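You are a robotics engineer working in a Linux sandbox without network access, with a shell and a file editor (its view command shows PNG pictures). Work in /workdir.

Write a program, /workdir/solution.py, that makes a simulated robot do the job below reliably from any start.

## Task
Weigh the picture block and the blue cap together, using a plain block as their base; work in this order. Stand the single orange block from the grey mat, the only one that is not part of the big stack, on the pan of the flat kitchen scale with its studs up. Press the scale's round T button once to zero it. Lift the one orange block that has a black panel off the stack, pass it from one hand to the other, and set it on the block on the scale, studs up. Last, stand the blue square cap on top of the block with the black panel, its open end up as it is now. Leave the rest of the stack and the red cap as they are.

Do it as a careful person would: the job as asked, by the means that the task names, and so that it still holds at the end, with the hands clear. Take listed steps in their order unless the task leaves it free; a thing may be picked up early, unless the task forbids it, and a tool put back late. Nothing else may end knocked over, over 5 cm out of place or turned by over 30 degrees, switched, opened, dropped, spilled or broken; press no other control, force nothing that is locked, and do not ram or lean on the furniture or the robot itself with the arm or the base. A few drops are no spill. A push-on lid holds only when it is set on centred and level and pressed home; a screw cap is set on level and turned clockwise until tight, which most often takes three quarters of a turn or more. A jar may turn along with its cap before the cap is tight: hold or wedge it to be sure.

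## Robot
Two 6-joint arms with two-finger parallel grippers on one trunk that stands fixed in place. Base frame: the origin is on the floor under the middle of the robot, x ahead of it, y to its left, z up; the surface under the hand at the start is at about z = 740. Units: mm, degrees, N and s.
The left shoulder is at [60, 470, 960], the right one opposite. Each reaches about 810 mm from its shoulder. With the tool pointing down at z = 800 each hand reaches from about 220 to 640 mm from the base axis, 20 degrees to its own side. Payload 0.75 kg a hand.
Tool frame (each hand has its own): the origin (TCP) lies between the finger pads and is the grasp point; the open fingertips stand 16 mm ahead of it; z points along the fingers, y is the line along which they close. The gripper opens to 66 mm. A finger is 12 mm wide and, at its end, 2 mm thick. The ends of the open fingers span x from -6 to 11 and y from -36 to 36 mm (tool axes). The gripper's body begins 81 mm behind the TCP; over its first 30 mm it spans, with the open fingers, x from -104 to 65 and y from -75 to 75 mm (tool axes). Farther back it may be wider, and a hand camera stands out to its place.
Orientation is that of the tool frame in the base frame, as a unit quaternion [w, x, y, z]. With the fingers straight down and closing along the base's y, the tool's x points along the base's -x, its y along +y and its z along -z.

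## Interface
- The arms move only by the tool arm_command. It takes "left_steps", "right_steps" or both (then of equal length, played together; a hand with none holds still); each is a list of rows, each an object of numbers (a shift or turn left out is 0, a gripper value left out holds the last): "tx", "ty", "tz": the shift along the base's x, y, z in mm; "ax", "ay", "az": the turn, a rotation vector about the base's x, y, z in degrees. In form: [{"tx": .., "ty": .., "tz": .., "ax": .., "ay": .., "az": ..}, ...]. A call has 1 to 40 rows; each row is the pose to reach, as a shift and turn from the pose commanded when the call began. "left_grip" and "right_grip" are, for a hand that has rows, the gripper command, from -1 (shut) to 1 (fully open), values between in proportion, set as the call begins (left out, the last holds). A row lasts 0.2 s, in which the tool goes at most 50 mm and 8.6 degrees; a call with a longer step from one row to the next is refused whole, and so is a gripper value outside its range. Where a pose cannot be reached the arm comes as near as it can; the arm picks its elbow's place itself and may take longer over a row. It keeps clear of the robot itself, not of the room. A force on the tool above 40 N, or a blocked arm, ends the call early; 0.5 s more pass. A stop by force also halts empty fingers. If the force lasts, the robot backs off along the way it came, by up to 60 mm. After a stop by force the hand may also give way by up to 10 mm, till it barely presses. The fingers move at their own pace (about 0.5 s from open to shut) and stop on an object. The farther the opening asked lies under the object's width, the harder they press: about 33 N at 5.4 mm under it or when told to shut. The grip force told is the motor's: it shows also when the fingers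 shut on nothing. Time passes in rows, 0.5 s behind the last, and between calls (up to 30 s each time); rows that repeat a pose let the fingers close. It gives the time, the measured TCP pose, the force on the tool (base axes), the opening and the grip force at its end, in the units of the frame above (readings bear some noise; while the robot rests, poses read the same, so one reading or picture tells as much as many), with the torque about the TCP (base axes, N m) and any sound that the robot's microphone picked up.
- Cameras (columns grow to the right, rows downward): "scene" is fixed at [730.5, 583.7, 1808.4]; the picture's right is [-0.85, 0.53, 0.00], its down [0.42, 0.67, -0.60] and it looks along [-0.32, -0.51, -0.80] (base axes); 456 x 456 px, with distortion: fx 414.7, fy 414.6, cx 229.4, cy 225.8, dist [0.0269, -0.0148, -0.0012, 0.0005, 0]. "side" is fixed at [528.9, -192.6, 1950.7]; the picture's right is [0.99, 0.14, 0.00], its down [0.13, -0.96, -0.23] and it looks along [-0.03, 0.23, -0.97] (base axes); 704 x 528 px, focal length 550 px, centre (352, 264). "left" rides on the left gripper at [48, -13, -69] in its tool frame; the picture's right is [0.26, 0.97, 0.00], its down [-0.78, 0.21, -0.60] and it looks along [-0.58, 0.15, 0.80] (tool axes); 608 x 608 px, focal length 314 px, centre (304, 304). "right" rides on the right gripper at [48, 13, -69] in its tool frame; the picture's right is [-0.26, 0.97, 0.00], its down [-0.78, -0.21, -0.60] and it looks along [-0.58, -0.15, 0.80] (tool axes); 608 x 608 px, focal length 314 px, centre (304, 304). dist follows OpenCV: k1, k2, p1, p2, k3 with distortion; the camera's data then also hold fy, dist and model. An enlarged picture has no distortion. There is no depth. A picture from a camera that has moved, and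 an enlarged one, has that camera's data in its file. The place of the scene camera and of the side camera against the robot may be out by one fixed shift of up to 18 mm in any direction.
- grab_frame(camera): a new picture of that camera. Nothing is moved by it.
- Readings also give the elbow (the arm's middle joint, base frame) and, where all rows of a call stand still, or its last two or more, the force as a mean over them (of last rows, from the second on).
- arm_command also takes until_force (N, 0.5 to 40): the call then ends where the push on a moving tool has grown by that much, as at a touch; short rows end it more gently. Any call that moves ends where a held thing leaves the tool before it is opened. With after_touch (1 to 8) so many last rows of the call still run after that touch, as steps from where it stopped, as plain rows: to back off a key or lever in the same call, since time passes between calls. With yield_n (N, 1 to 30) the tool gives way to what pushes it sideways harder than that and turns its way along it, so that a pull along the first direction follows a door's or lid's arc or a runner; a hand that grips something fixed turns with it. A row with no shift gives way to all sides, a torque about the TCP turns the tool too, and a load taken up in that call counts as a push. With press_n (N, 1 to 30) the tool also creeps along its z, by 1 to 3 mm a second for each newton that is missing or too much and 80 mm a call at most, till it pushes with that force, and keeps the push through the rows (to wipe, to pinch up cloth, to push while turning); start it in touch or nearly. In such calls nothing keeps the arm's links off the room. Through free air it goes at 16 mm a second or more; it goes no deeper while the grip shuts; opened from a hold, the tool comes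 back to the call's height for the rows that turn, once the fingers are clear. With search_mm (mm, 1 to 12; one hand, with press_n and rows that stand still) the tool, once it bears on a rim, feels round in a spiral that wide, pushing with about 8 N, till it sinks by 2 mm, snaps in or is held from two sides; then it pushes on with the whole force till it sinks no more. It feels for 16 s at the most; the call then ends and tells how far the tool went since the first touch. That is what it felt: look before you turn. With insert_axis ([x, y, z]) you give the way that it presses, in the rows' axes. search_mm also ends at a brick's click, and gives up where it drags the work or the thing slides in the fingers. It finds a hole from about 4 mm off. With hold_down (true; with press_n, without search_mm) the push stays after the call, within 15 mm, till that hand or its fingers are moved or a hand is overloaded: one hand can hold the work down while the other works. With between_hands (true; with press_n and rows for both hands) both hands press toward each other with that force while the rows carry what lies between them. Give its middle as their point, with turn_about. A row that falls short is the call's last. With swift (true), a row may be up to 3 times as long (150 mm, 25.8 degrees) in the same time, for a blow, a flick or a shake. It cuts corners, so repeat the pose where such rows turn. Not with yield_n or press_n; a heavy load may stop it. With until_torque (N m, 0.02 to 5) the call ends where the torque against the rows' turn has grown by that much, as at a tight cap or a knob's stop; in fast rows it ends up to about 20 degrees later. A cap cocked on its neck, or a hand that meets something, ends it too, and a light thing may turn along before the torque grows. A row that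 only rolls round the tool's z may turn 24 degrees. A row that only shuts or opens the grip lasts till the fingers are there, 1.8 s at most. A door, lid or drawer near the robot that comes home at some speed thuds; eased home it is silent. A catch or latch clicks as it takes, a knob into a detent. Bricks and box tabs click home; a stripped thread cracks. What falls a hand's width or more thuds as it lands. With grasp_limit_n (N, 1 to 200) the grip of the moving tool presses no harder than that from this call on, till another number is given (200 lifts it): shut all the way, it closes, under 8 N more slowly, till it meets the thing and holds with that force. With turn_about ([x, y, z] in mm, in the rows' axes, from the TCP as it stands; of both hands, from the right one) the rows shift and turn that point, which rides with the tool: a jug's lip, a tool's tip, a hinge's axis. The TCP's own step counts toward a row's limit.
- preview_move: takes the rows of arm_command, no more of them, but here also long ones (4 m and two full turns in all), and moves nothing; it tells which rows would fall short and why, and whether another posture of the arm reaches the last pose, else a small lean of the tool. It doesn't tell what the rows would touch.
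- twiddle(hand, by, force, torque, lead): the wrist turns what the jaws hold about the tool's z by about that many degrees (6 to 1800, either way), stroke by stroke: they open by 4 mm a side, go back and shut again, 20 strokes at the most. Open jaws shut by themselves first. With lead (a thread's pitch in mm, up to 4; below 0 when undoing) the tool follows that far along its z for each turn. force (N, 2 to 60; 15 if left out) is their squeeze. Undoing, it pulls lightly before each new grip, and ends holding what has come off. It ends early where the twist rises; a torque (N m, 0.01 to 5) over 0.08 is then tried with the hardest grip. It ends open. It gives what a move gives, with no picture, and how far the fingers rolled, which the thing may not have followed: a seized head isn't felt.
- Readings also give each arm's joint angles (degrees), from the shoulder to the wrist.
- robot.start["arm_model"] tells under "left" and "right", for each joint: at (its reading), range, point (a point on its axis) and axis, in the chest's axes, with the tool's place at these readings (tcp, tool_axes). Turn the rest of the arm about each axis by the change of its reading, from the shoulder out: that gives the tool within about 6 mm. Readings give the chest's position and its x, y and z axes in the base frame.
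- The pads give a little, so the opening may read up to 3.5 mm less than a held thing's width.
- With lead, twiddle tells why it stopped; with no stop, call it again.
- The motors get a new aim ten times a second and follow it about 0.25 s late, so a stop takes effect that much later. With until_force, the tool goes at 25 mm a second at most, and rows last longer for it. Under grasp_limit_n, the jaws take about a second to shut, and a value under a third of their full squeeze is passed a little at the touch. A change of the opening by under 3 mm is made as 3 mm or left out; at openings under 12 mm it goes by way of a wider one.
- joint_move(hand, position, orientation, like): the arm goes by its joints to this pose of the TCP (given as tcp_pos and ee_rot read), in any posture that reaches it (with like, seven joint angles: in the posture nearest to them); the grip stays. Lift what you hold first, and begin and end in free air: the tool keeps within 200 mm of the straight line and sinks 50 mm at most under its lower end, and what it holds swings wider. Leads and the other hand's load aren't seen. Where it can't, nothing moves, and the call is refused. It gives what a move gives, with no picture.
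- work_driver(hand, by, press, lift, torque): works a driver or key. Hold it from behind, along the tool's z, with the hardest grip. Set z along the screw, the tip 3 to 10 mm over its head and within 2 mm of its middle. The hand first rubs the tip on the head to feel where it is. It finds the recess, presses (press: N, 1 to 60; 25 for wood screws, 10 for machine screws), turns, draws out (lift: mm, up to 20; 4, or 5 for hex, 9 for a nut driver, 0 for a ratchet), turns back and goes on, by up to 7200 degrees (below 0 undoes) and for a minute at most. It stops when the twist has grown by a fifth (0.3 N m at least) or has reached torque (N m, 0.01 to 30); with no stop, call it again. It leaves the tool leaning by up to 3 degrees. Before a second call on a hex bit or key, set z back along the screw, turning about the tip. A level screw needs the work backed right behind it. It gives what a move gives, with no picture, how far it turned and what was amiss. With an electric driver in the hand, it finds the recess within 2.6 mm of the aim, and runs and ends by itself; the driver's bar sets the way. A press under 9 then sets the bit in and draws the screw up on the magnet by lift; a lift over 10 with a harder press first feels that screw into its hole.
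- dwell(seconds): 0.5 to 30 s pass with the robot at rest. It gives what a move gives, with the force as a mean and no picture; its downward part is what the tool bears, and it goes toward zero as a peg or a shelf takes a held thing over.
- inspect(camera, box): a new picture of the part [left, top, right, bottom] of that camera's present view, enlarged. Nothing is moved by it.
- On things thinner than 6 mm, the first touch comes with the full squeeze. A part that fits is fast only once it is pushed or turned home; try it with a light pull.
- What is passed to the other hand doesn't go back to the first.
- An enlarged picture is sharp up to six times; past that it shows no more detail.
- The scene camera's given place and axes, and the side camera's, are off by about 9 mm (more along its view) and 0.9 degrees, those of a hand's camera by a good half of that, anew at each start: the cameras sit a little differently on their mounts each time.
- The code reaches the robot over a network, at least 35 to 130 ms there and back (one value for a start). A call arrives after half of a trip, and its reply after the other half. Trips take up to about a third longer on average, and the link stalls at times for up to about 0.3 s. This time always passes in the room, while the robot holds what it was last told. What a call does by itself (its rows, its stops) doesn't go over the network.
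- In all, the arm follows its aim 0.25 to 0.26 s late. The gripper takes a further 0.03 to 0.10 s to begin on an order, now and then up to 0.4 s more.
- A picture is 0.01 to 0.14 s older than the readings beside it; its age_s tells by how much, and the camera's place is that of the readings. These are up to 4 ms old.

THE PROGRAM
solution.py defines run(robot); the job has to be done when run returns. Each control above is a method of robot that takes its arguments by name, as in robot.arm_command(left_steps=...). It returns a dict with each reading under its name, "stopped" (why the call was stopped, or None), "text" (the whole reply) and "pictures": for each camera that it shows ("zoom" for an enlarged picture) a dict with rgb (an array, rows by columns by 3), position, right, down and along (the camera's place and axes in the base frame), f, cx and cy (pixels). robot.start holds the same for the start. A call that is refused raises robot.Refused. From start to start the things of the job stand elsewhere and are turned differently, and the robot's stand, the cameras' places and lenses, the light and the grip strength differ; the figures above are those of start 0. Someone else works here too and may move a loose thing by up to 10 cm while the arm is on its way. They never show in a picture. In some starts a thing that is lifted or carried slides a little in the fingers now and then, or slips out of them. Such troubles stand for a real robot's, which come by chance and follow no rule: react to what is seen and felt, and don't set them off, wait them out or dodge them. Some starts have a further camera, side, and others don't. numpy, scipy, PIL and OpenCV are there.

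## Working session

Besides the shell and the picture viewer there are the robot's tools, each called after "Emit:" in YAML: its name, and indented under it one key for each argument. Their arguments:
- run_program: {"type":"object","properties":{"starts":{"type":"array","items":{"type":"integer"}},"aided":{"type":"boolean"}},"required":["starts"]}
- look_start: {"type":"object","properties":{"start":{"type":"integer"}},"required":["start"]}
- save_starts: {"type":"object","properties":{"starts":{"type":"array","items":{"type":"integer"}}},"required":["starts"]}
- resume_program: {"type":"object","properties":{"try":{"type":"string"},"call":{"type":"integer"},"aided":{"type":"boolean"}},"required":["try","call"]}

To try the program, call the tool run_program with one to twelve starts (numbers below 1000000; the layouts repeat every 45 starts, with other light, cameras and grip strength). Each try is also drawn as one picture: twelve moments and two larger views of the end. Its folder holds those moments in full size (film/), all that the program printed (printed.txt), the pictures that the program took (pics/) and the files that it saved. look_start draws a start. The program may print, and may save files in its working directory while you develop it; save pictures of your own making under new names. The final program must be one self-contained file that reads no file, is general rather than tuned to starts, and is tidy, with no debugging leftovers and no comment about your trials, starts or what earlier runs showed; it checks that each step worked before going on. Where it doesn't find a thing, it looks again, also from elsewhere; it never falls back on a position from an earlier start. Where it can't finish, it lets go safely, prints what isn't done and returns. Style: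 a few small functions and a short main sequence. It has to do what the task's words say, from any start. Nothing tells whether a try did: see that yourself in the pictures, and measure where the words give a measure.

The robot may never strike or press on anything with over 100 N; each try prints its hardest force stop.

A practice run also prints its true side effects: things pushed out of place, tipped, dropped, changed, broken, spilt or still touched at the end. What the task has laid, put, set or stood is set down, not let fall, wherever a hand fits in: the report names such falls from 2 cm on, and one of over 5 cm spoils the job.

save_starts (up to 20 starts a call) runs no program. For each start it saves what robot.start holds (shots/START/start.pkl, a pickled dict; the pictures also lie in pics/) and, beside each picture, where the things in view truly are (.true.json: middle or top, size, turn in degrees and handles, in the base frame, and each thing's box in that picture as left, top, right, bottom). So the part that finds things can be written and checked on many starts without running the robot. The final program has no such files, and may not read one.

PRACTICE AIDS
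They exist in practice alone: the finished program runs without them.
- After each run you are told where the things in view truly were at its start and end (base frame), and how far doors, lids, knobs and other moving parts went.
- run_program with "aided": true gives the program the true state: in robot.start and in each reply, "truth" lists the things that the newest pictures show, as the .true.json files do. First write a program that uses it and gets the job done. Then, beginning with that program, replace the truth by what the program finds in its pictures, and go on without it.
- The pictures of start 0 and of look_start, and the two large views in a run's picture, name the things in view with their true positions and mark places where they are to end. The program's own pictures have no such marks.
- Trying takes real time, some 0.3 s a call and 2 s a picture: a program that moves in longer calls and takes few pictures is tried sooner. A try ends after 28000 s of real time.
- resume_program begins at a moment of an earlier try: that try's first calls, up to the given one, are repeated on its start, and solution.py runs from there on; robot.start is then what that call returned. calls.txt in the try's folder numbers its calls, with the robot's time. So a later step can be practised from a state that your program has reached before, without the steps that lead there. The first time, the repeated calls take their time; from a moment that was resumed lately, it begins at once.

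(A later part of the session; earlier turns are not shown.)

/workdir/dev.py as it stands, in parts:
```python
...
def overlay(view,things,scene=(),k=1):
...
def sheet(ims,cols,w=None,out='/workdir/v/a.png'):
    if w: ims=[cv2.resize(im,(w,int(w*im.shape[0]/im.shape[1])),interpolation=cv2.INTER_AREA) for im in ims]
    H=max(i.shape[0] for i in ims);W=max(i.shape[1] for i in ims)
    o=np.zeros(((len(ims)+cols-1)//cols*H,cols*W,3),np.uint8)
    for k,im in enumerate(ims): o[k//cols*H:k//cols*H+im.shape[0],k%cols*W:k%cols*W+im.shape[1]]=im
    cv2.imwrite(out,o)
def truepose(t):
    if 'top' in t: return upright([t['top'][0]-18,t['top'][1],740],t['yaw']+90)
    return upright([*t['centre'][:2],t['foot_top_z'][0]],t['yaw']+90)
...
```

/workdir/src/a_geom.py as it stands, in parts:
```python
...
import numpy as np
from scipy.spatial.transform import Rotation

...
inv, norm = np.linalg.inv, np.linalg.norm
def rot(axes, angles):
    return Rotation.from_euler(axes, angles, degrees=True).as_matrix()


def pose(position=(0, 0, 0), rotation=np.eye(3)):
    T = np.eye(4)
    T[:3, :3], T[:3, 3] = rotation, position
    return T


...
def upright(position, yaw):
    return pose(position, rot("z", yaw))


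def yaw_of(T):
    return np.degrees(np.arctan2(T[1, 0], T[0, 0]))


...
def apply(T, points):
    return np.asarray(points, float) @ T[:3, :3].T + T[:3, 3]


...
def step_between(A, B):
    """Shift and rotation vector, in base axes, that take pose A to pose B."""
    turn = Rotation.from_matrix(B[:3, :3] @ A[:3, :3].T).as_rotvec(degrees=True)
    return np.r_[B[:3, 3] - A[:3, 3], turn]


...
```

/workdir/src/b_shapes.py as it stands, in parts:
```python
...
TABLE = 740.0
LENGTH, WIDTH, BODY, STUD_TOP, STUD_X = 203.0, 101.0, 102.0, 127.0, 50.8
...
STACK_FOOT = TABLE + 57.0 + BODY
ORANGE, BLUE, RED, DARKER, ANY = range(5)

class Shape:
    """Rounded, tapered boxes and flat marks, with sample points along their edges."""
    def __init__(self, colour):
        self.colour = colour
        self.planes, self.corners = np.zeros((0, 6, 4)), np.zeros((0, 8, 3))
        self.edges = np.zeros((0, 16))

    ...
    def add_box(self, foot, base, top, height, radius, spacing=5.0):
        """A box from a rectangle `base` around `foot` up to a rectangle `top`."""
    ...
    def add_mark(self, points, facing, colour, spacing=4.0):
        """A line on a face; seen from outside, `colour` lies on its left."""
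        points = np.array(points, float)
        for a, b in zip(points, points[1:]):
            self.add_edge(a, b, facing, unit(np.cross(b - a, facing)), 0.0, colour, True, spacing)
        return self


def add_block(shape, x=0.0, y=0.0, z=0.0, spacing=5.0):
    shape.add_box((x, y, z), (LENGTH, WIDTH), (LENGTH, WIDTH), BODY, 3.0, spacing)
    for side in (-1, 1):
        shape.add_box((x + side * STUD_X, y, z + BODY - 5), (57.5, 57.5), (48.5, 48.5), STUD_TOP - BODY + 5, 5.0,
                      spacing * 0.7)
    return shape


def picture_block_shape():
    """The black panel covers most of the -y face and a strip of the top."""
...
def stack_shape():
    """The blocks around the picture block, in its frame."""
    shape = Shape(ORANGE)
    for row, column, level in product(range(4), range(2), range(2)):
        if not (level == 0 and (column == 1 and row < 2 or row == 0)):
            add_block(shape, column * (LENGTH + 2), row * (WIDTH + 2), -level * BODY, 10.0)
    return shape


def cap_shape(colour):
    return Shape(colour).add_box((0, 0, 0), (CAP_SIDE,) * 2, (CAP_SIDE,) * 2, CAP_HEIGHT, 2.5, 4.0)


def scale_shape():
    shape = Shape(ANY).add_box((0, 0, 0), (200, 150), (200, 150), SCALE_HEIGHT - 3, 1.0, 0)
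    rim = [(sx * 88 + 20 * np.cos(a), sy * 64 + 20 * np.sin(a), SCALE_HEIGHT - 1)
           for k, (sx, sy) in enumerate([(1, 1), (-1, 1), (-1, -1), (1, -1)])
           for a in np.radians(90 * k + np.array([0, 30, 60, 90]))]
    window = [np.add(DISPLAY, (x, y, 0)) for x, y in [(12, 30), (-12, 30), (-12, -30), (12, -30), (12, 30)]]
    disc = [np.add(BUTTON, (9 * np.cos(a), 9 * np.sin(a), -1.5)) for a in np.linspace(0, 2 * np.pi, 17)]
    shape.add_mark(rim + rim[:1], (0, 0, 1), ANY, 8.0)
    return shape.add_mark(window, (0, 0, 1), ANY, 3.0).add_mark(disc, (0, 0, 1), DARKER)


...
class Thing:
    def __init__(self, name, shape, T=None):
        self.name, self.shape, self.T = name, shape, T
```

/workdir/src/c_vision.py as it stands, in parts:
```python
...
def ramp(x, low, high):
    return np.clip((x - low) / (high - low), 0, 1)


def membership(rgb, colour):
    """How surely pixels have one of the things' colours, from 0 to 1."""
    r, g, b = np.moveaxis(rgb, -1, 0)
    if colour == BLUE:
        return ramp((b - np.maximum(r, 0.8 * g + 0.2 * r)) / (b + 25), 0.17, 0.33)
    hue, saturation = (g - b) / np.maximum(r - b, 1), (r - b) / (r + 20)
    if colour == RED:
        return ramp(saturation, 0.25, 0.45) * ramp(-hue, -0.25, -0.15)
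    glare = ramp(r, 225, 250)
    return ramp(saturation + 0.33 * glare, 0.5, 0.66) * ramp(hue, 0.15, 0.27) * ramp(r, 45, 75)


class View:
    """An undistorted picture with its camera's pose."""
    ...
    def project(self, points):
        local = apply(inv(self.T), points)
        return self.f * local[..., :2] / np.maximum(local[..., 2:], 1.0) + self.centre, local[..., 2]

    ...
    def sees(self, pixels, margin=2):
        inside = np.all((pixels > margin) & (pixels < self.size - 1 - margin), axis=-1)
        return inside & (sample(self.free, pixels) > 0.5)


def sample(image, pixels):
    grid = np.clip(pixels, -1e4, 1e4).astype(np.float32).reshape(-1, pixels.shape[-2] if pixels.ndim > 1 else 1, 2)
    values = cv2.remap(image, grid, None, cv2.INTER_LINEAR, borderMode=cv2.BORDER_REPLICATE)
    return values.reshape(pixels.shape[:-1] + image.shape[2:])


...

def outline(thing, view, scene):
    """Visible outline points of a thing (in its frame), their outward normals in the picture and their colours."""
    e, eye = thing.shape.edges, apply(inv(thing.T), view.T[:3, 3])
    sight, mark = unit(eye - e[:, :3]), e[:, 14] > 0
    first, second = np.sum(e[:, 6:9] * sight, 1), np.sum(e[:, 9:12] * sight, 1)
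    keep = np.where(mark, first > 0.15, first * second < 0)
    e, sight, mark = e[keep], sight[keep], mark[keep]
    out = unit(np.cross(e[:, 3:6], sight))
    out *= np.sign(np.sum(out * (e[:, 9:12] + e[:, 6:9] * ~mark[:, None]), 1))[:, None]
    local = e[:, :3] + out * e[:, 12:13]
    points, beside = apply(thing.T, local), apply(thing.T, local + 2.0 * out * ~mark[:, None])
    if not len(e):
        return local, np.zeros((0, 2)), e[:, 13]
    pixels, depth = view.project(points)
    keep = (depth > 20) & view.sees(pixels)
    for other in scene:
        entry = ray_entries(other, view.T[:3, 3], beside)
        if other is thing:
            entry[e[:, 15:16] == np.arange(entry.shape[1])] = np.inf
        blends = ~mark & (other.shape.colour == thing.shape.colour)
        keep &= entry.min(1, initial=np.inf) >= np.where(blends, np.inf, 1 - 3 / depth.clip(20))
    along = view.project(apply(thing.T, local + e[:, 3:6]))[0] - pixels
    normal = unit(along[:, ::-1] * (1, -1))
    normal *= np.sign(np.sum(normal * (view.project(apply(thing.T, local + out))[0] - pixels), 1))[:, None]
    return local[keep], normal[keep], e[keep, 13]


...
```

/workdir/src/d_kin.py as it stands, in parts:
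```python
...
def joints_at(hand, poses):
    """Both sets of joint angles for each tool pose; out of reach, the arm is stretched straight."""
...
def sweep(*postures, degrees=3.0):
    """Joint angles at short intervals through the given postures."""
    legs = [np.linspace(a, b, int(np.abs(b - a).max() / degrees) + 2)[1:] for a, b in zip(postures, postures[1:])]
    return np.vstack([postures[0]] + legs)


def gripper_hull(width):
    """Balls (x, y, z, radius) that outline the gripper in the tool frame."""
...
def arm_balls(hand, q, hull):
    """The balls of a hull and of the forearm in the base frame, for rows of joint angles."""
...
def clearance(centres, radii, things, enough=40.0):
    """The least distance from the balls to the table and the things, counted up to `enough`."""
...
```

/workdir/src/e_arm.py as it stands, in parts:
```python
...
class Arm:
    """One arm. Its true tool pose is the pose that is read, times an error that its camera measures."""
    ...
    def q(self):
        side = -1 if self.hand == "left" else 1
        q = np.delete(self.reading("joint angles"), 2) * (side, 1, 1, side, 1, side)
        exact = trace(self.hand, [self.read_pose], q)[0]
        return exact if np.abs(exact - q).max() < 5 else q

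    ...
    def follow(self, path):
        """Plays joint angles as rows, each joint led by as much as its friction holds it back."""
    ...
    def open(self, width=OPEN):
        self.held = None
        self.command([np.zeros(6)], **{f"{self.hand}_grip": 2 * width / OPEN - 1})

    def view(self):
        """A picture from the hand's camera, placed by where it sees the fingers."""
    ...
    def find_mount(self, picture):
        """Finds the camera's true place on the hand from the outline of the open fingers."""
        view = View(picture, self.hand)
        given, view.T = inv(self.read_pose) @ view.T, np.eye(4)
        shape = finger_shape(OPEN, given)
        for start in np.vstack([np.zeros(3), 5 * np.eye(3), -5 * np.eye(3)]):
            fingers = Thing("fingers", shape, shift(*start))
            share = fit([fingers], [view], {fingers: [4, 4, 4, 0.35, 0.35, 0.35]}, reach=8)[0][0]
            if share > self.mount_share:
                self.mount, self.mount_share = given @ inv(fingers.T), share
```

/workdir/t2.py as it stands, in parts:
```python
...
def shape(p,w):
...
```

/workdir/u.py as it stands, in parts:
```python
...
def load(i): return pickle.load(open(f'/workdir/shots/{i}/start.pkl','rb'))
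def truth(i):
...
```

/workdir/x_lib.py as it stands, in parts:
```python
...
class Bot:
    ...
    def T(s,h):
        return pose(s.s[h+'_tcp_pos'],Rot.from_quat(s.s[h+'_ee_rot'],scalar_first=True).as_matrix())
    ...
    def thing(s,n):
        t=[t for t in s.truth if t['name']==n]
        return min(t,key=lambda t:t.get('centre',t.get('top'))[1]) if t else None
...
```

View /workdir/v/a.png

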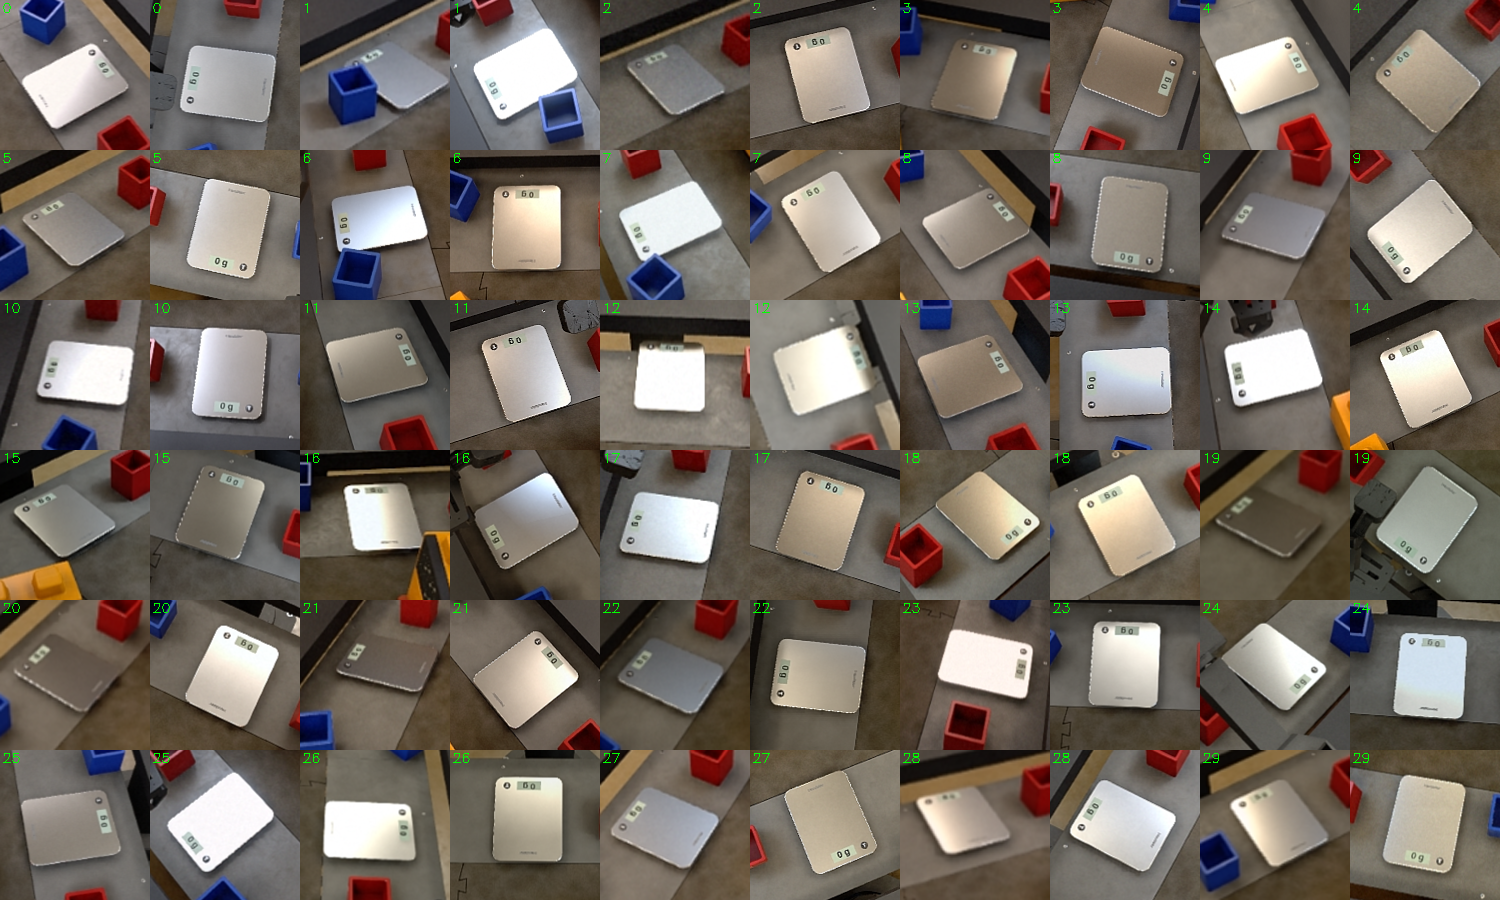

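```bash
cd /workdir; python3 - <<'E'
p='src/b_shapes.py';s=open(p).read()
s=s.replace("ORANGE, BLUE, RED, DARKER, ANY = range(5)","ORANGE, BLUE, RED, GREEN, DARKER, ANY = range(6)")
s=s.replace("shape.add_mark(window, (0, 0, 1), ANY, 3.0)","shape.add_mark(window, (0, 0, 1), GREEN, 3.0)")
s=s.replace('''    def __init__(self, name, shape, T=None):
        self.name, self.shape, self.T = name, shape, T
''','''    def __init__(self, name, shape, T=None):
        self.name, self.shape, self.T = name, shape, T

''')
open(p,'w').write(s)
p='src/c_vision.py';s=open(p).read()
s=s.replace('''    if colour == BLUE:
''','''    if colour == GREEN:
        return ramp(g - (r + b) / 2, -5, 20)
    if colour == BLUE:
''')
s+='''def edge_maps(view, colour, spread):
    """For 16 directions: how clearly an edge of this colour faces that way within `spread` pixels."""
    field = view.rgb.mean(2) / 12 if colour in (ANY, DARKER) else membership(view.rgb, colour) * 3
    gx, gy = (cv2.Sobel(field, cv2.CV_32F, *order, scale=-1 / 4) * view.free for order in ((1, 0), (0, 1)))
    size, kernel, maps = np.hypot(gx, gy) + 1e-6, np.ones((2 * spread + 1,) * 2), []
    for angle in np.arange(16) * np.pi / 8:
        agreement = (gx * np.float32(np.cos(angle)) + gy * np.float32(np.sin(angle))) / size
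        agreement = np.abs(agreement) if colour == ANY else agreement
        maps.append(cv2.dilate(ramp(agreement, 0.85, 0.96) * ramp(size, 0.3, 1.0), kernel))
    return np.pad(maps, ((0, 0), (1, 1), (1, 1)))


def search(group, view, region, level, yaws, tile=90.0, step=6.0):
    """The best upright pose, and its score, for things that stand together within a region (two corners)."""
    colour, low, high = group[0].shape.colour, *np.array(region, float)
    centres = [np.r_[xy, level] for xy in product(*(np.arange(a + tile / 2, b + tile / 2, tile)
                                                    for a, b in zip(low, high)))]
    offsets = np.array(list(product(*[np.arange(-tile / 2, tile / 2, step)] * 2, [0])))
    member = view.free * (1 if colour == ANY else membership(view.rgb, colour))
    spread = int(np.clip(0.6 * step * view.f / norm(view.T[:3, 3] - np.mean(centres, 0)), 1, 8))
    maps = {c: edge_maps(view, c, spread) for c in np.unique(group[0].shape.edges[:, 13])}
    best = (0.0, None)
    for centre in centres:
        middles, depth = view.project(centre + offsets + group[0].shape.corners[0].mean(0))
        likely = offsets[(depth > 50) & view.sees(middles) & (sample(member, middles) > 0.3)]
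        for yaw in yaws if len(likely) else ():
            trials = [Thing(thing.name, thing.shape, upright(centre, yaw)) for thing in group]
            local, normals, colours = outline(trials[0], view, trials, cropped=False)
            pixels = view.project(apply(trials[0].T, local) + likely[:, None])[0]
            u, v = np.moveaxis((pixels + 1.5).clip(0, view.size + 1).astype(int), -1, 0)
            facing = np.rint(np.arctan2(normals[:, 1], normals[:, 0]) * 8 / np.pi).astype(int) % 16
            scores = sum(maps[c][facing[colours == c], v[:, colours == c], u[:, colours == c]].sum(1) for c in maps)
            if scores.max() > best[0] * max(len(local), 20):
                best = scores.max() / max(len(local), 20), upright(centre + likely[scores.argmax()], yaw)
    return best


'''
s=s.replace("def outline(thing, view, scene):","def outline(thing, view, scene, cropped=True):")
s=s.replace("keep = (depth > 20) & view.sees(pixels)","keep = (depth > 20) & (view.sees(pixels) | (not cropped))")
open(p,'w').write(s)
E
cat > t7.py <<'E'
from dev import *
import time
pic,stk,blk,blue,red,sc=[Thing(n,s) for n,s in (('star',picture_block_shape()),('stack',stack_shape()),('block',add_block(Shape(ORANGE))),('blue',cap_shape(BLUE)),('red',cap_shape(RED)),('pan',scale_shape()))]
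TAB=((180,-630),(900,630))
jobs=[([pic,stk],((540,60),(900,600)),STACK_FOOT,np.arange(-20,21,4),360),([blk],TAB,740,np.arange(0,180,6),180),([blue],TAB,740,np.arange(0,90,9),90),([red],TAB,740,np.arange(0,90,9),90),([sc],((180,-360),(630,450)),740,np.arange(-20,21,5),360)]
for s in range(int(sys.argv[1]),int(sys.argv[2])):
    st=load(s);T=truth(s)
    if 'red' not in T: T['red']=dict(centre=[T['pan']['top'][0]-8,T['pan']['top'][1]+220],foot_top_z=[740],yaw=-90)
    for c in ('scene','side'):
        v=View(st['pictures'][c],c);o='%2d %-5s'%(s,c);t0=time.time()
        for g,reg,z,yaws,sym in jobs:
            sc_,P=search(g,v,reg,z,yaws);G=truepose(T[g[0].name])
            if P is None: o+=' | %s none'%g[0].name;continue
            d=norm(P[:2,3]-G[:2,3]);dy=(yaw_of(P)-yaw_of(G)+sym/2)%sym-sym/2
            o+=' | %s %.2f %3d %3d%s'%(g[0].name[:4],sc_,d,dy,'*' if d>45 or abs(dy)>10 else ' ')
        print(o,'%.1fs'%(time.time()-t0),flush=True)
E
(python3 t7.py 0 15 > v/o1.txt &) ; python3 t7.py 15 30 > v/o2.txt; sleep 5; cat v/o1.txt v/o2.txt
```

```text
 0 scene | star 0.91  27  -1  | bloc 0.94  44   3  | blue 0.99  43   1  | red 0.99  31   0  | pan 0.81  28   0  3.3s
 0 side  | star 0.57  62  -1* | bloc 0.95  23   3  | blue 0.88  22   1  | red 1.00  25   0  | pan 0.81  24   0  3.9s
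 1 scene | star 0.34  94  -9* | bloc 0.95  39  -4  | blue 0.99  45  -1* | red 1.00  49   0* | pan 0.79  53   0* 4.3s
 1 side  | star 0.65 289  -1* | bloc 0.92   9   2  | blue 0.98   4  -1  | red 0.78   4   0  | pan 0.77   6   0  4.5s
 2 scene | star 0.40   6  19* | bloc 0.98  15  -1  | blue 0.98  24  -4  | red 0.99  33   0  | pan 0.74  24   0  5.1s
 2 side  | star 0.98   5  -1  | bloc 0.79   2   4  | blue 0.98   3  -4  | red 0.99   3   0  | pan 0.77   1   0  4.1s
 3 scene | star 0.73   8   3  | bloc 0.98  13   2  | blue 0.97  26   3  | red 1.00  14   0  | pan 0.76  19   0  4.2s
 3 side  | star 0.98  14  -1  | bloc 0.70  16   2  | blue 0.90  24   3  | red 0.95  18   0  | pan 0.86  20   0  3.7s
 4 scene | star 0.93  16   3  | bloc 0.99  21  -2  | blue 0.98  26   0  | red 1.00  21   0  | pan 0.77  24   0  2.5s
 4 side  | star 0.92   8   3  | bloc 0.88  15  -2  | blue 0.98  20   0  | red 1.00  14   0  | pan 0.76  18   0  4.8s
 5 scene | star 0.37   1  19* | bloc 1.00  14  -1  | blue 0.99  19  -1  | red 0.99  24   0  | pan 0.84  19   0  4.6s
 5 side  | star 0.91  11  -1  | bloc 0.92  18  -1  | blue 0.94  15  -1  | red 0.95  10   0  | pan 0.85  11   0  5.0s
 6 scene | star 0.33  64   3* | bloc 0.96   6   0  | blue 0.97  11   5  | red 0.94  18   0  | pan 0.83  15   0  4.5s
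 6 side  | star 0.88   8   3  | bloc 0.92   6   0  | blue 0.97  11  -4  | red 1.00  15   0  | pan 0.67  12   0  4.8s
 7 scene | star 0.37  85   7* | bloc 0.96  11   3  | blue 1.00  10  -2  | red 0.99  13   0  | pan 0.80  16   0  3.6s
 7 side  | star 0.97  17   3  | bloc 0.79  11   3  | blue 0.99  16  -2  | red 1.00  18   0  | pan 0.84  16   0  3.3s
 8 scene | star 1.00   9   3  | bloc 0.98  16  -2  | blue 0.98  23  -2  | red 0.99   9   0  | pan 0.83  15   0  2.3s
 8 side  | star 0.93  18  -1  | bloc 0.94  18  -2  | blue 1.00  12  -2  | red 0.62  14   9  | pan 0.76  12   0  4.0s
 9 scene | star 0.38  40   3  | bloc 0.97   3   2  | blue 0.96  14   6  | red 1.00   8   0  | pan 0.91  11   0  4.7s
 9 side  | star 0.88  16   3  | bloc 0.80  10   2  | blue 0.96  15  -3  | red 0.99  16   0  | pan 0.79  18   0  4.2s
10 scene | star 0.41 122  -1* | bloc 0.89  32   2  | blue 1.00  29   2  | red 1.00  28   0  | pan 0.79  25   0  3.7s
10 side  | star 0.90  12  -1  | bloc 0.99  19   2  | blue 0.99  19   2  | red 0.32  49   9* | pan 0.82  16   0  4.0s
11 scene | star 0.74  19   3  | bloc 0.80  31  -3  | blue 0.99  34   0  | red 0.90  22   0  | pan 0.75  28   0  3.5s
11 side  | star 0.96   4  -1  | bloc 0.76   2   3  | blue 0.98   2   0  | red 1.00   4   0  | pan 0.83   2   0  4.0s
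12 scene | star 0.63  19  -1  | bloc 0.99   9   2  | blue 0.98   7   5  | red 0.97  20   0  | pan 0.72  16   0  3.9s
12 side  | star 0.89  71  -1* | bloc 0.99  10   2  | blue 0.99  10   5  | red 1.00  12   0  | pan 0.73  14   0  3.3s
13 scene | star 0.72  13  -1  | bloc 0.99  18  -1  | blue 0.99  20   2  | red 0.33  18   9  | pan 0.72  22   0  3.1s
13 side  | star 0.52 163   3* | bloc 0.86  25  -1  | blue 0.98  21   2  | red 1.00  20   0  | pan 0.83  22   0  4.0s
14 scene | star 0.40  82  11* | bloc 0.99  19   1  | blue 0.99  15   0  | red 0.37  25   0  | pan 0.76  23   0  4.4s
14 side  | star 0.88   9   3  | bloc 0.90  11   1  | blue 0.91  10   0  | red 1.00  14   0  | pan 0.74  12   0  4.6s
15 scene | star 0.35  30  -1  | bloc 0.86  29   3  | blue 0.98  31   0  | red 1.00  31   0  | pan 0.74  33   0  5.0s
15 side  | star 0.75  30  -1  | bloc 0.88  33   3  | blue 0.98  32   0  | red 1.00  31   0  | pan 0.76  31   0  4.1s
16 scene | star 0.77  20  -1  | bloc 0.98  21   2  | blue 0.91  23   5  | red 0.99  30   0  | pan 0.72  30   0  5.0s
16 side  | star 0.96  15  -1  | bloc 0.71   8  -4  | blue 0.90   5  -4  | red 0.31  57   9* | pan 0.82   9   0  5.3s
17 scene | star 0.65 119  -1* | bloc 0.83  14   2  | blue 1.00  17  -1  | red 0.99  12   0  | pan 0.82  10   0  5.1s
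17 side  | star 0.96  18  -1  | bloc 0.88  17   2  | blue 1.00  13  -1  | red 0.99  12   0  | pan 0.82  15   0  5.7s
18 scene | star 0.90  37  -1  | bloc 0.95  42  -1  | blue 0.99  41   3  | red 0.99  37   0  | pan 0.63  39   0  4.5s
18 side  | star 0.93   7  -1  | bloc 0.84   9  -1  | blue 0.97   4   3  | red 1.00   7   0  | pan 0.60   5   0  4.3s
19 scene | star 0.40  38   3  | bloc 0.74  17  -2  | blue 0.98  18   5  | red 1.00  13   0  | pan 0.78  16   0  4.1s
19 side  | star 0.88  13   3  | bloc 0.99  20  -2  | blue 0.96  16   5  | red 0.99  18   0  | pan 0.76  16   0  3.7s
20 scene | star 0.52  24  11* | bloc 0.80  20  -2  | blue 0.99  21   4  | red 1.00  19   0  | pan 0.83  22   0  5.1s
20 side  | star 0.92  17  -1  | bloc 0.98  24  -2  | blue 0.96  16  -5  | red 1.00  16   0  | pan 0.82  20   0  4.1s
21 scene | star 0.30 126   7* | bloc 0.61  41   3  | blue 1.00  40   0  | red 0.98  64   0* | pan 0.82  50   0* 4.6s
21 side  | star 0.97  12  -1  | bloc 0.94  16  -3  | blue 0.99  16   0  | red 0.99  15   0  | pan 0.71  12   0  2.9s
22 scene | star 0.45   8  -5  | bloc 0.91  11   1  | blue 1.00  15   0  | red 1.00  10   0  | pan 0.77  13   0  4.3s
22 side  | star 0.90  11   3  | bloc 0.90  17   1  | blue 0.99  15   0  | red 1.00  10   0  | pan 0.69  13   0  4.2s
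23 scene | star 0.88  39  -1  | bloc 0.99  47   2* | blue 0.99  45   1* | red 0.87  41   0  | pan 0.67  41   0  3.7s
23 side  | star 0.93  22  -1  | bloc 0.93  21   2  | blue 0.99  24   1  | red 1.00  22   0  | pan 0.72  24   0  5.0s
24 scene | star 0.94  33  -1  | bloc 0.99  32   0  | blue 0.99  16   2  | red 0.57  19   0  | pan 0.77  22   0  3.8s
24 side  | star 0.86  13  -1  | bloc 1.00  17   0  | blue 0.99  14   2  | red 1.00  17   0  | pan 0.75  20   0  4.1s
25 scene | star 0.90  19   3  | bloc 0.97  24   5  | blue 1.00  21  -2  | red 0.34  12   9  | pan 0.79  18   0  2.9s
25 side  | star 0.94  14  -1  | bloc 0.93   3  -1  | blue 0.95  10  -2  | red 0.64  18   0  | pan 0.79  15   0  3.5s
26 scene | star 0.87  22  -1  | bloc 0.98  41   3  | blue 0.97  44   2  | red 0.99  24   0  | pan 0.71  24   0  3.4s
26 side  | star 0.91  13  -1  | bloc 0.86  14  -3  | blue 0.99  17   2  | red 1.00  15   0  | pan 0.67  15   0  4.0s
27 scene | star 0.45  30  19* | bloc 0.93  26  -3  | blue 0.96  25  -1  | red 0.99  25   0  | pan 0.92  24   0  4.1s
27 side  | star 0.86  11   3  | bloc 0.85  14  -3  | blue 1.00  16  -1  | red 0.97  12   0  | pan 0.84  14   0  4.4s
28 scene | star 0.38  33   3  | bloc 0.90  30   0  | blue 0.91  42   0  | red 0.99  31   0  | pan 0.71  30   0  4.1s
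28 side  | star 0.47 187  -1* | bloc 0.75  11   0  | blue 0.99   9   0  | red 1.00   4   0  | pan 0.81   6   0  3.0s
29 scene | star 0.93   1  -1  | bloc 0.98  14   2  | blue 0.98  13   0  | red 1.00   8   0  | pan 0.76  18   0  4.3s
29 side  | star 0.83   6  -1  | bloc 0.85   5   2  | blue 0.96   8   0  | red 0.59  10   0  | pan 0.86   4   0  4.6s
```

```bash
cd /workdir; cat > t8.py <<'E'
from dev import *
pic,stk=[Thing(n,s) for n,s in (('star',picture_block_shape()),('stack',stack_shape()))]
ims=[]
for s,c in ((0,'side'),(1,'side'),(12,'side'),(13,'side'),(17,'scene'),(28,'side'),(2,'scene'),(10,'scene')):
    st=load(s);T=truepose(truth(s)['star']);v=View(st['pictures'][c],c)
    sc,P=search([pic,stk],v,((540,60),(900,600)),STACK_FOOT,np.arange(-20,21,4))
    pic.T=P;stk.T=P
    p,d=v.project(T[:3,3]);r=int(280*v.f/d);k=3
    im=overlay(v,[pic],[stk],k)
    im=cv2.getRectSubPix(im,(2*r*k,2*r*k),tuple(map(float,p*k)))
    ims.append(cv2.resize(im,(380,380),interpolation=cv2.INTER_AREA))
sheet(ims,4)
E
python3 t8.py
```

```text
(no output)
```

View /workdir/v/a.png

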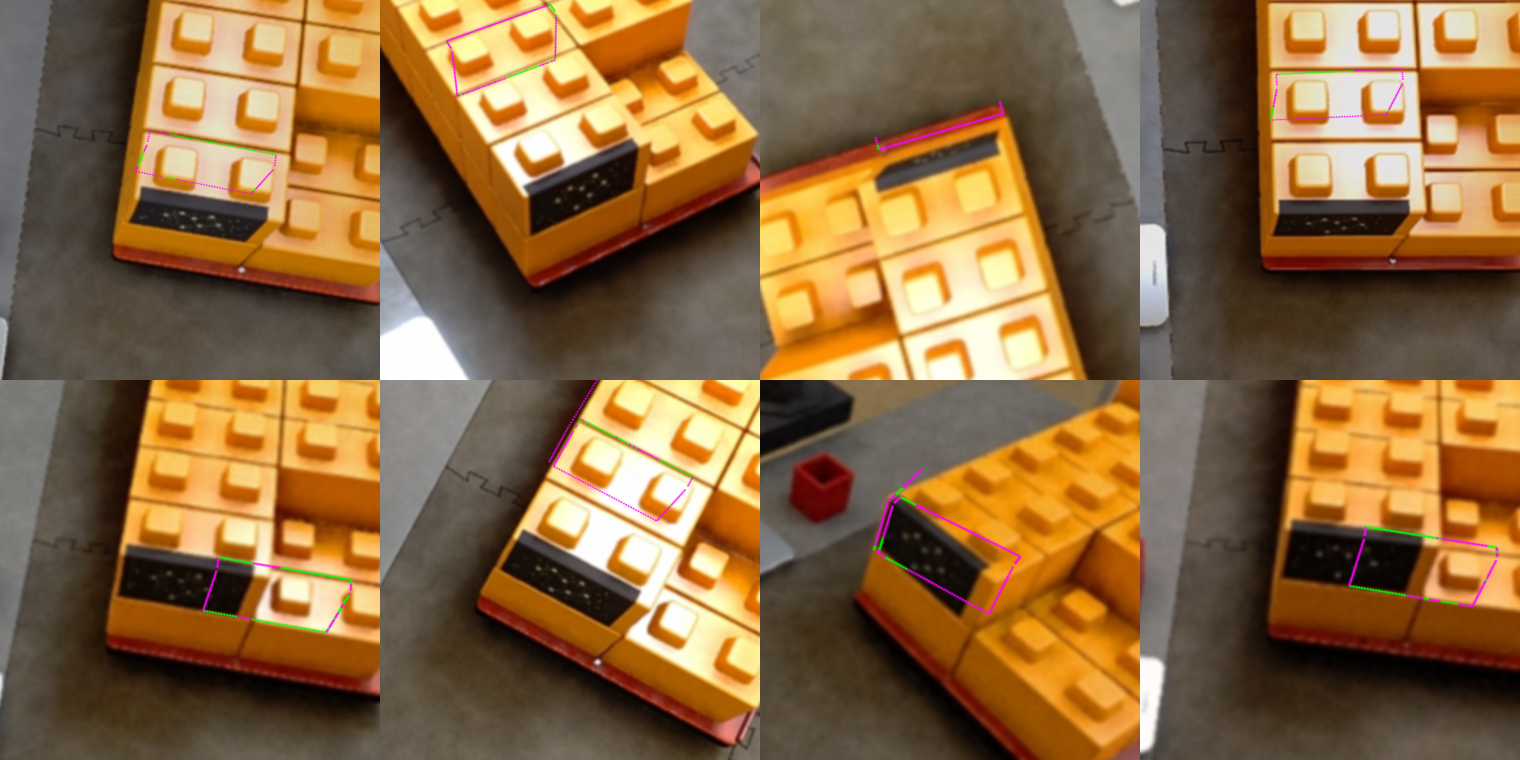

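```bash
cd /workdir; python3 - <<'E'
p='src/c_vision.py';s=open(p).read()
s=s[:s.index('def search(')]+'''def search(group, view, region, level, yaws, tile=90.0, step=6.0):
    """The score and upright pose of the best match, between two corners, for things that share one frame."""
    shape, low, high = group[0].shape, *np.array(region, float)
    centres = [np.r_[xy, level] for xy in product(*map(np.arange, low + tile / 2, high + tile / 2, (tile, tile)))]
    offsets = np.array(list(product(*[np.arange(-tile / 2, tile / 2, step)] * 2, [0])))
    spread = int(np.clip(0.6 * step * view.f / norm(view.T[:3, 3] - np.mean(centres, 0)), 1, 8))
    maps = {colour: edge_maps(view, colour, spread) for colour in np.unique(shape.edges[:, 13])}
    coloured = view.free if shape.colour == ANY else view.free * membership(view.rgb, shape.colour)
    coloured, best = cv2.blur(coloured, (30 * spread,) * 2), (0.0, None)
    for centre in centres:
        middles, depth = view.project(centre + offsets + shape.corners[0].mean(0))
        likely = offsets[(depth > 50) & view.sees(middles) & (sample(coloured, middles) > 0.2)]
        for yaw in yaws if len(likely) else ():
            trials = [Thing(thing.name, thing.shape, upright(centre, yaw)) for thing in group]
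            local, normals, colours = map(np.concatenate, zip(*(outline(t, view, trials, False) for t in trials)))
            pixels = view.project(apply(trials[0].T, local) + likely[:, None])[0]
            u, v = np.moveaxis((pixels + 1.5).clip(0, view.size + 1).astype(int), -1, 0)
            facing = np.rint(np.arctan2(normals[:, 1], normals[:, 0]) * 8 / np.pi).astype(int) % 16
            scores = sum(maps[c][facing[colours == c], v[:, colours == c], u[:, colours == c]].sum(1) for c in maps)
            if scores.max() > best[0] * max(len(local), 20):
                best = scores.max() / max(len(local), 20), upright(centre + likely[scores.argmax()], yaw)
    return best


'''
open(p,'w').write(s)
s=open('t7.py').read().replace("for s in range(int","jobs=jobs[:1]\nfor s in range(int")
open('t7b.py','w').write(s)
E
(python3 t7b.py 0 15 > v/o1.txt &) ; python3 t7b.py 15 30 > v/o2.txt; sleep 15; cat v/o1.txt v/o2.txt | paste - -
```

```text
 0 scene | star 0.39  33  -1  2.6s	 0 side  | star 0.32 181  -1* 4.9s
 1 scene | star 0.58  43  -1  4.2s	 1 side  | star 0.39 293   3* 5.2s
 2 scene | star 0.60  13  -1  5.0s	 2 side  | star 0.70   5  -1  4.5s
 3 scene | star 0.40   8   3  3.8s	 3 side  | star 0.53  14  -1  3.5s
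 4 scene | star 0.38  16   3  2.0s	 4 side  | star 0.81   8  -1  5.2s
 5 scene | star 0.62  25  -1  4.7s	 5 side  | star 0.67  12  -1  4.9s
 6 scene | star 0.78  20  -1  5.4s	 6 side  | star 0.37  10   3  5.0s
 7 scene | star 0.69  16   3  5.5s	 7 side  | star 0.68  17   3  4.5s
 8 scene | star 0.37   9   3  1.9s	 8 side  | star 0.75  17  -1  5.3s
 9 scene | star 0.74   5  -1  5.5s	 9 side  | star 0.60  16   3  5.1s
10 scene | star 0.70  33  -1  4.8s	10 side  | star 0.62   9  -1  4.3s
11 scene | star 0.33  97   3* 3.2s	11 side  | star 0.73   4  -1  4.7s
12 scene | star 0.45  19  -1  4.3s	12 side  | star 0.69  14  -1  4.5s
13 scene | star 0.29  13  -1  1.8s	13 side  | star 0.31 289   3* 4.7s
14 scene | star 0.74  31  -1  5.5s	14 side  | star 0.50   9   3  5.4s
15 scene | star 0.59  30  -1  4.9s	15 side  | star 0.48  34  -1  4.2s
16 scene | star 0.54  20  -1  3.8s	16 side  | star 0.71  15  -1  5.1s
17 scene | star 0.82  18  -1  5.5s	17 side  | star 0.69  18  -1  4.9s
18 scene | star 0.53  37  -1  3.8s	18 side  | star 0.75   7  -1  4.7s
19 scene | star 0.69   7  -1  5.1s	19 side  | star 0.63  19  -1  3.6s
20 scene | star 0.71  20  -1  5.3s	20 side  | star 0.57  22  -1  3.8s
21 scene | star 0.57  66   3* 5.3s	21 side  | star 0.47   9  -1  3.0s
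22 scene | star 0.63  17   3  5.6s	22 side  | star 0.75  16  -1  5.6s
23 scene | star 0.41  39  -1  3.5s	23 side  | star 0.54  28  -1  5.3s
24 scene | star 0.42  37   3  4.2s	24 side  | star 0.38  13  -1  4.1s
25 scene | star 0.34  19   3  2.4s	25 side  | star 0.80   7  -1  3.9s
26 scene | star 0.37  22   3  3.3s	26 side  | star 0.70  13  -1  4.7s
27 scene | star 0.67  20  -1  5.5s	27 side  | star 0.51  11  -1  4.9s
28 scene | star 0.65  25  -1  4.1s	28 side  | star 0.49 175  -1* 3.3s
29 scene | star 0.70   6  -1  4.8s	29 side  | star 0.61   1  -1  4.7s
```

```bash
cd /workdir; python3 - <<'E'
p='src/c_vision.py';s=open(p).read()
s=s.replace('''map(np.concatenate, zip(*(outline(t, view, trials, False) for t in trials)))''','''outline(trials[0], view, trials, cropped=False)''')
s=s.replace('''    coloured, best = cv2.blur(coloured, (30 * spread,) * 2), (0.0, None)''','''    coloured, best = cv2.blur(coloured, (30 * spread,) * 2), (0.0, None)''')
s=s.replace("> 0.2)]","> 0.1)]")
open(p,'w').write(s)
p='src/b_shapes.py';s=open(p).read()
s=s.replace('''            add_block(shape, column * (LENGTH + 2), row * (WIDTH + 2), -level * BODY, 10.0)
    return shape
''','''            add_block(shape, column * (LENGTH + 2), row * (WIDTH + 2), -level * BODY, 10.0)
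    return shape.add_box((102, 660, -160), (410, 600), (410, 600), 390, 0, 0)


def stand_shape():
    """The robot's own stand: its plate, the arms' feet and the mast."""
    shape = Shape(ANY).add_box((-70, 0, TABLE), (470, 1240), (470, 1240), 62, 0, 0)
    for foot, side, height in (((60, 470), 130, 230), ((60, -470), 130, 230), ((-237, 0), 90, 1200)):
        shape.add_box((*foot, TABLE), (side, side), (side, side), height, 0, 0)
    return shape
''')
open(p,'w').write(s)
p='src/e_arm.py';s=open(p).read()
s=s.replace('''        for start in np.vstack([np.zeros(3), 5 * np.eye(3), -5 * np.eye(3)]):
''','''        for start in np.vstack([np.zeros(3)] + [size * np.eye(3) for size in (5, -5, 10, -10)]):
''')
open(p,'w').write(s)
E
cat > src/f_cell.py <<'E'
# ---------------------------------------------------------------- the work cell and looking at it

def aimed(position, heading, lean, roll=0.0):
    """A tool pose that leans from straight down toward a heading."""
    return pose(position, rot("ZYZ", [heading, 180 - lean, roll]))


REST = np.array([0, -16, 82, 0, 114, 0.0])
LOOKOUTS = [[("left", aimed((270, 150, 1230), 0, 10)), ("right", aimed((280, -290, 1230), 0, 12)),
             ("right", aimed((340, -190, 1230), 52, 60))],
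            [("left", aimed((330, 330, 1200), -50, 20)), ("right", aimed((420, -430, 1180), 40, 25)),
             ("right", aimed((470, -160, 1150), 60, 65))]]
WHOLE_TABLE = ((180, -630), (900, 630))


class Cell:
    """The robot and what is known about the things around it."""

    def __init__(self, robot):
        self.robot, self.readings = robot, robot.start
        self.left, self.right = Arm(self, "left"), Arm(self, "right")
        self.corrections = {name: np.eye(4) for name in robot.start["pictures"] if name not in SHOULDER}
        self.base = Thing("plain block", add_block(Shape(ORANGE)))
        self.picture, self.stack = Thing("picture block", picture_block_shape()), Thing("stack", stack_shape())
        self.cap, self.red_cap = Thing("blue cap", cap_shape(BLUE)), Thing("red cap", cap_shape(RED))
        self.scale, self.stand = Thing("scale", scale_shape()), Thing("stand", stand_shape(), np.eye(4))

    def things(self, *without):
        every = (self.base, self.picture, self.stack, self.cap, self.red_cap, self.scale, self.stand)
        return [thing for thing in every if thing.T is not None and thing not in without]

    def other(self, arm):
        return self.right if arm is self.left else self.left

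    def fixed_view(self, name, point=None, radius=190.0):
        """A picture from a fixed camera, enlarged around a point if one is given; None if it isn't in sight."""
        if point is None:
            view = View(self.robot.grab_frame(camera=name)["pictures"][name], name)
        else:
            whole = View(self.robot.start["pictures"][name], name)
            pixel, depth = whole.project(apply(inv(self.corrections[name]), point))
            if not whole.sees(pixel):
                return None
            half = np.minimum(radius * whole.f / depth, whole.size.min() / 2 - 1)
            pixel = pixel.clip(half, whole.size - half)
            box = [int(edge) for edge in (*(pixel - half), *(pixel + half))]
            view = View(self.robot.inspect(camera=name, box=box)["pictures"]["zoom"], name)
        view.T = self.corrections[name] @ view.T
        return view

    def room(self, arm, path, hull, things, other=None):
        """The least clearance of an arm along a path; the other arm stands as it is unless its balls are given."""
        centres, radii = arm_balls(arm.hand, path, hull)
        second = self.other(arm)
        theirs, their_radii = other or arm_balls(second.hand, second.q, gripper_hull(second.width))
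        between = (cdist(centres, theirs) - radii[:, None] - their_radii).min()
        return min(between, clearance(centres, radii, things))

    def travel(self, arm, goal):
        """Takes an empty hand to a posture, by way of raised ones where things are in the way."""
        start, hull, things = arm.q, gripper_hull(arm.width), self.things()
        hull[:, :3] = apply(arm.error, hull[:, :3])
        leave, arrive = (np.r_[q[0], -15, 70, q[3:]] for q in (start, goal))
        routes = [sweep(start, *vias, goal) for vias in ([], [arrive], [leave], [leave, arrive])]
        at_ends = self.room(arm, [start, goal], hull, things)
        rooms = [min(self.room(arm, route, hull, things), at_ends - 3, 35) for route in routes]
        arm.follow(routes[np.argmax(rooms)])

    def park(self, arm):
        if np.abs(arm.q - REST).max() > 10:
            self.travel(arm, REST)


E
sed -i 's/^from scipy.spatial.transform import Rotation/from scipy.spatial.distance import cdist\nfrom scipy.spatial.transform import Rotation/' src/a_geom.py
cat > x3.py <<'E'
import pickle
def run(robot):
    cell=Cell(robot);views=[]
    for round_ in LOOKOUTS:
        for h,T in round_:
            arm=getattr(cell,h);qs=joints_at(h,T)[0];q=qs[np.abs(qs-REST).sum(1).argmin()]
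            cell.travel(arm,q);print(h,np.round(q),np.round(step_between(T,arm.T),1),round(arm.mount_share,2))
            views.append(arm.view())
        cell.park(cell.left);cell.park(cell.right)
    views+=[cell.fixed_view(n) for n in cell.corrections]
    for v in views: v.rgb=v.rgb.astype(np.float16);v.free=v.free.astype(np.uint8)
    pickle.dump([v.__dict__ for v in views],open('views.pkl','wb'))
E
cat > mk.sh <<'E'
#!/bin/bash
cat src/*.py "$@" > solution.py; python3 -c "import solution"
E
chmod +x mk.sh; ./mk.sh x3.py
```

```text
(no output)
```

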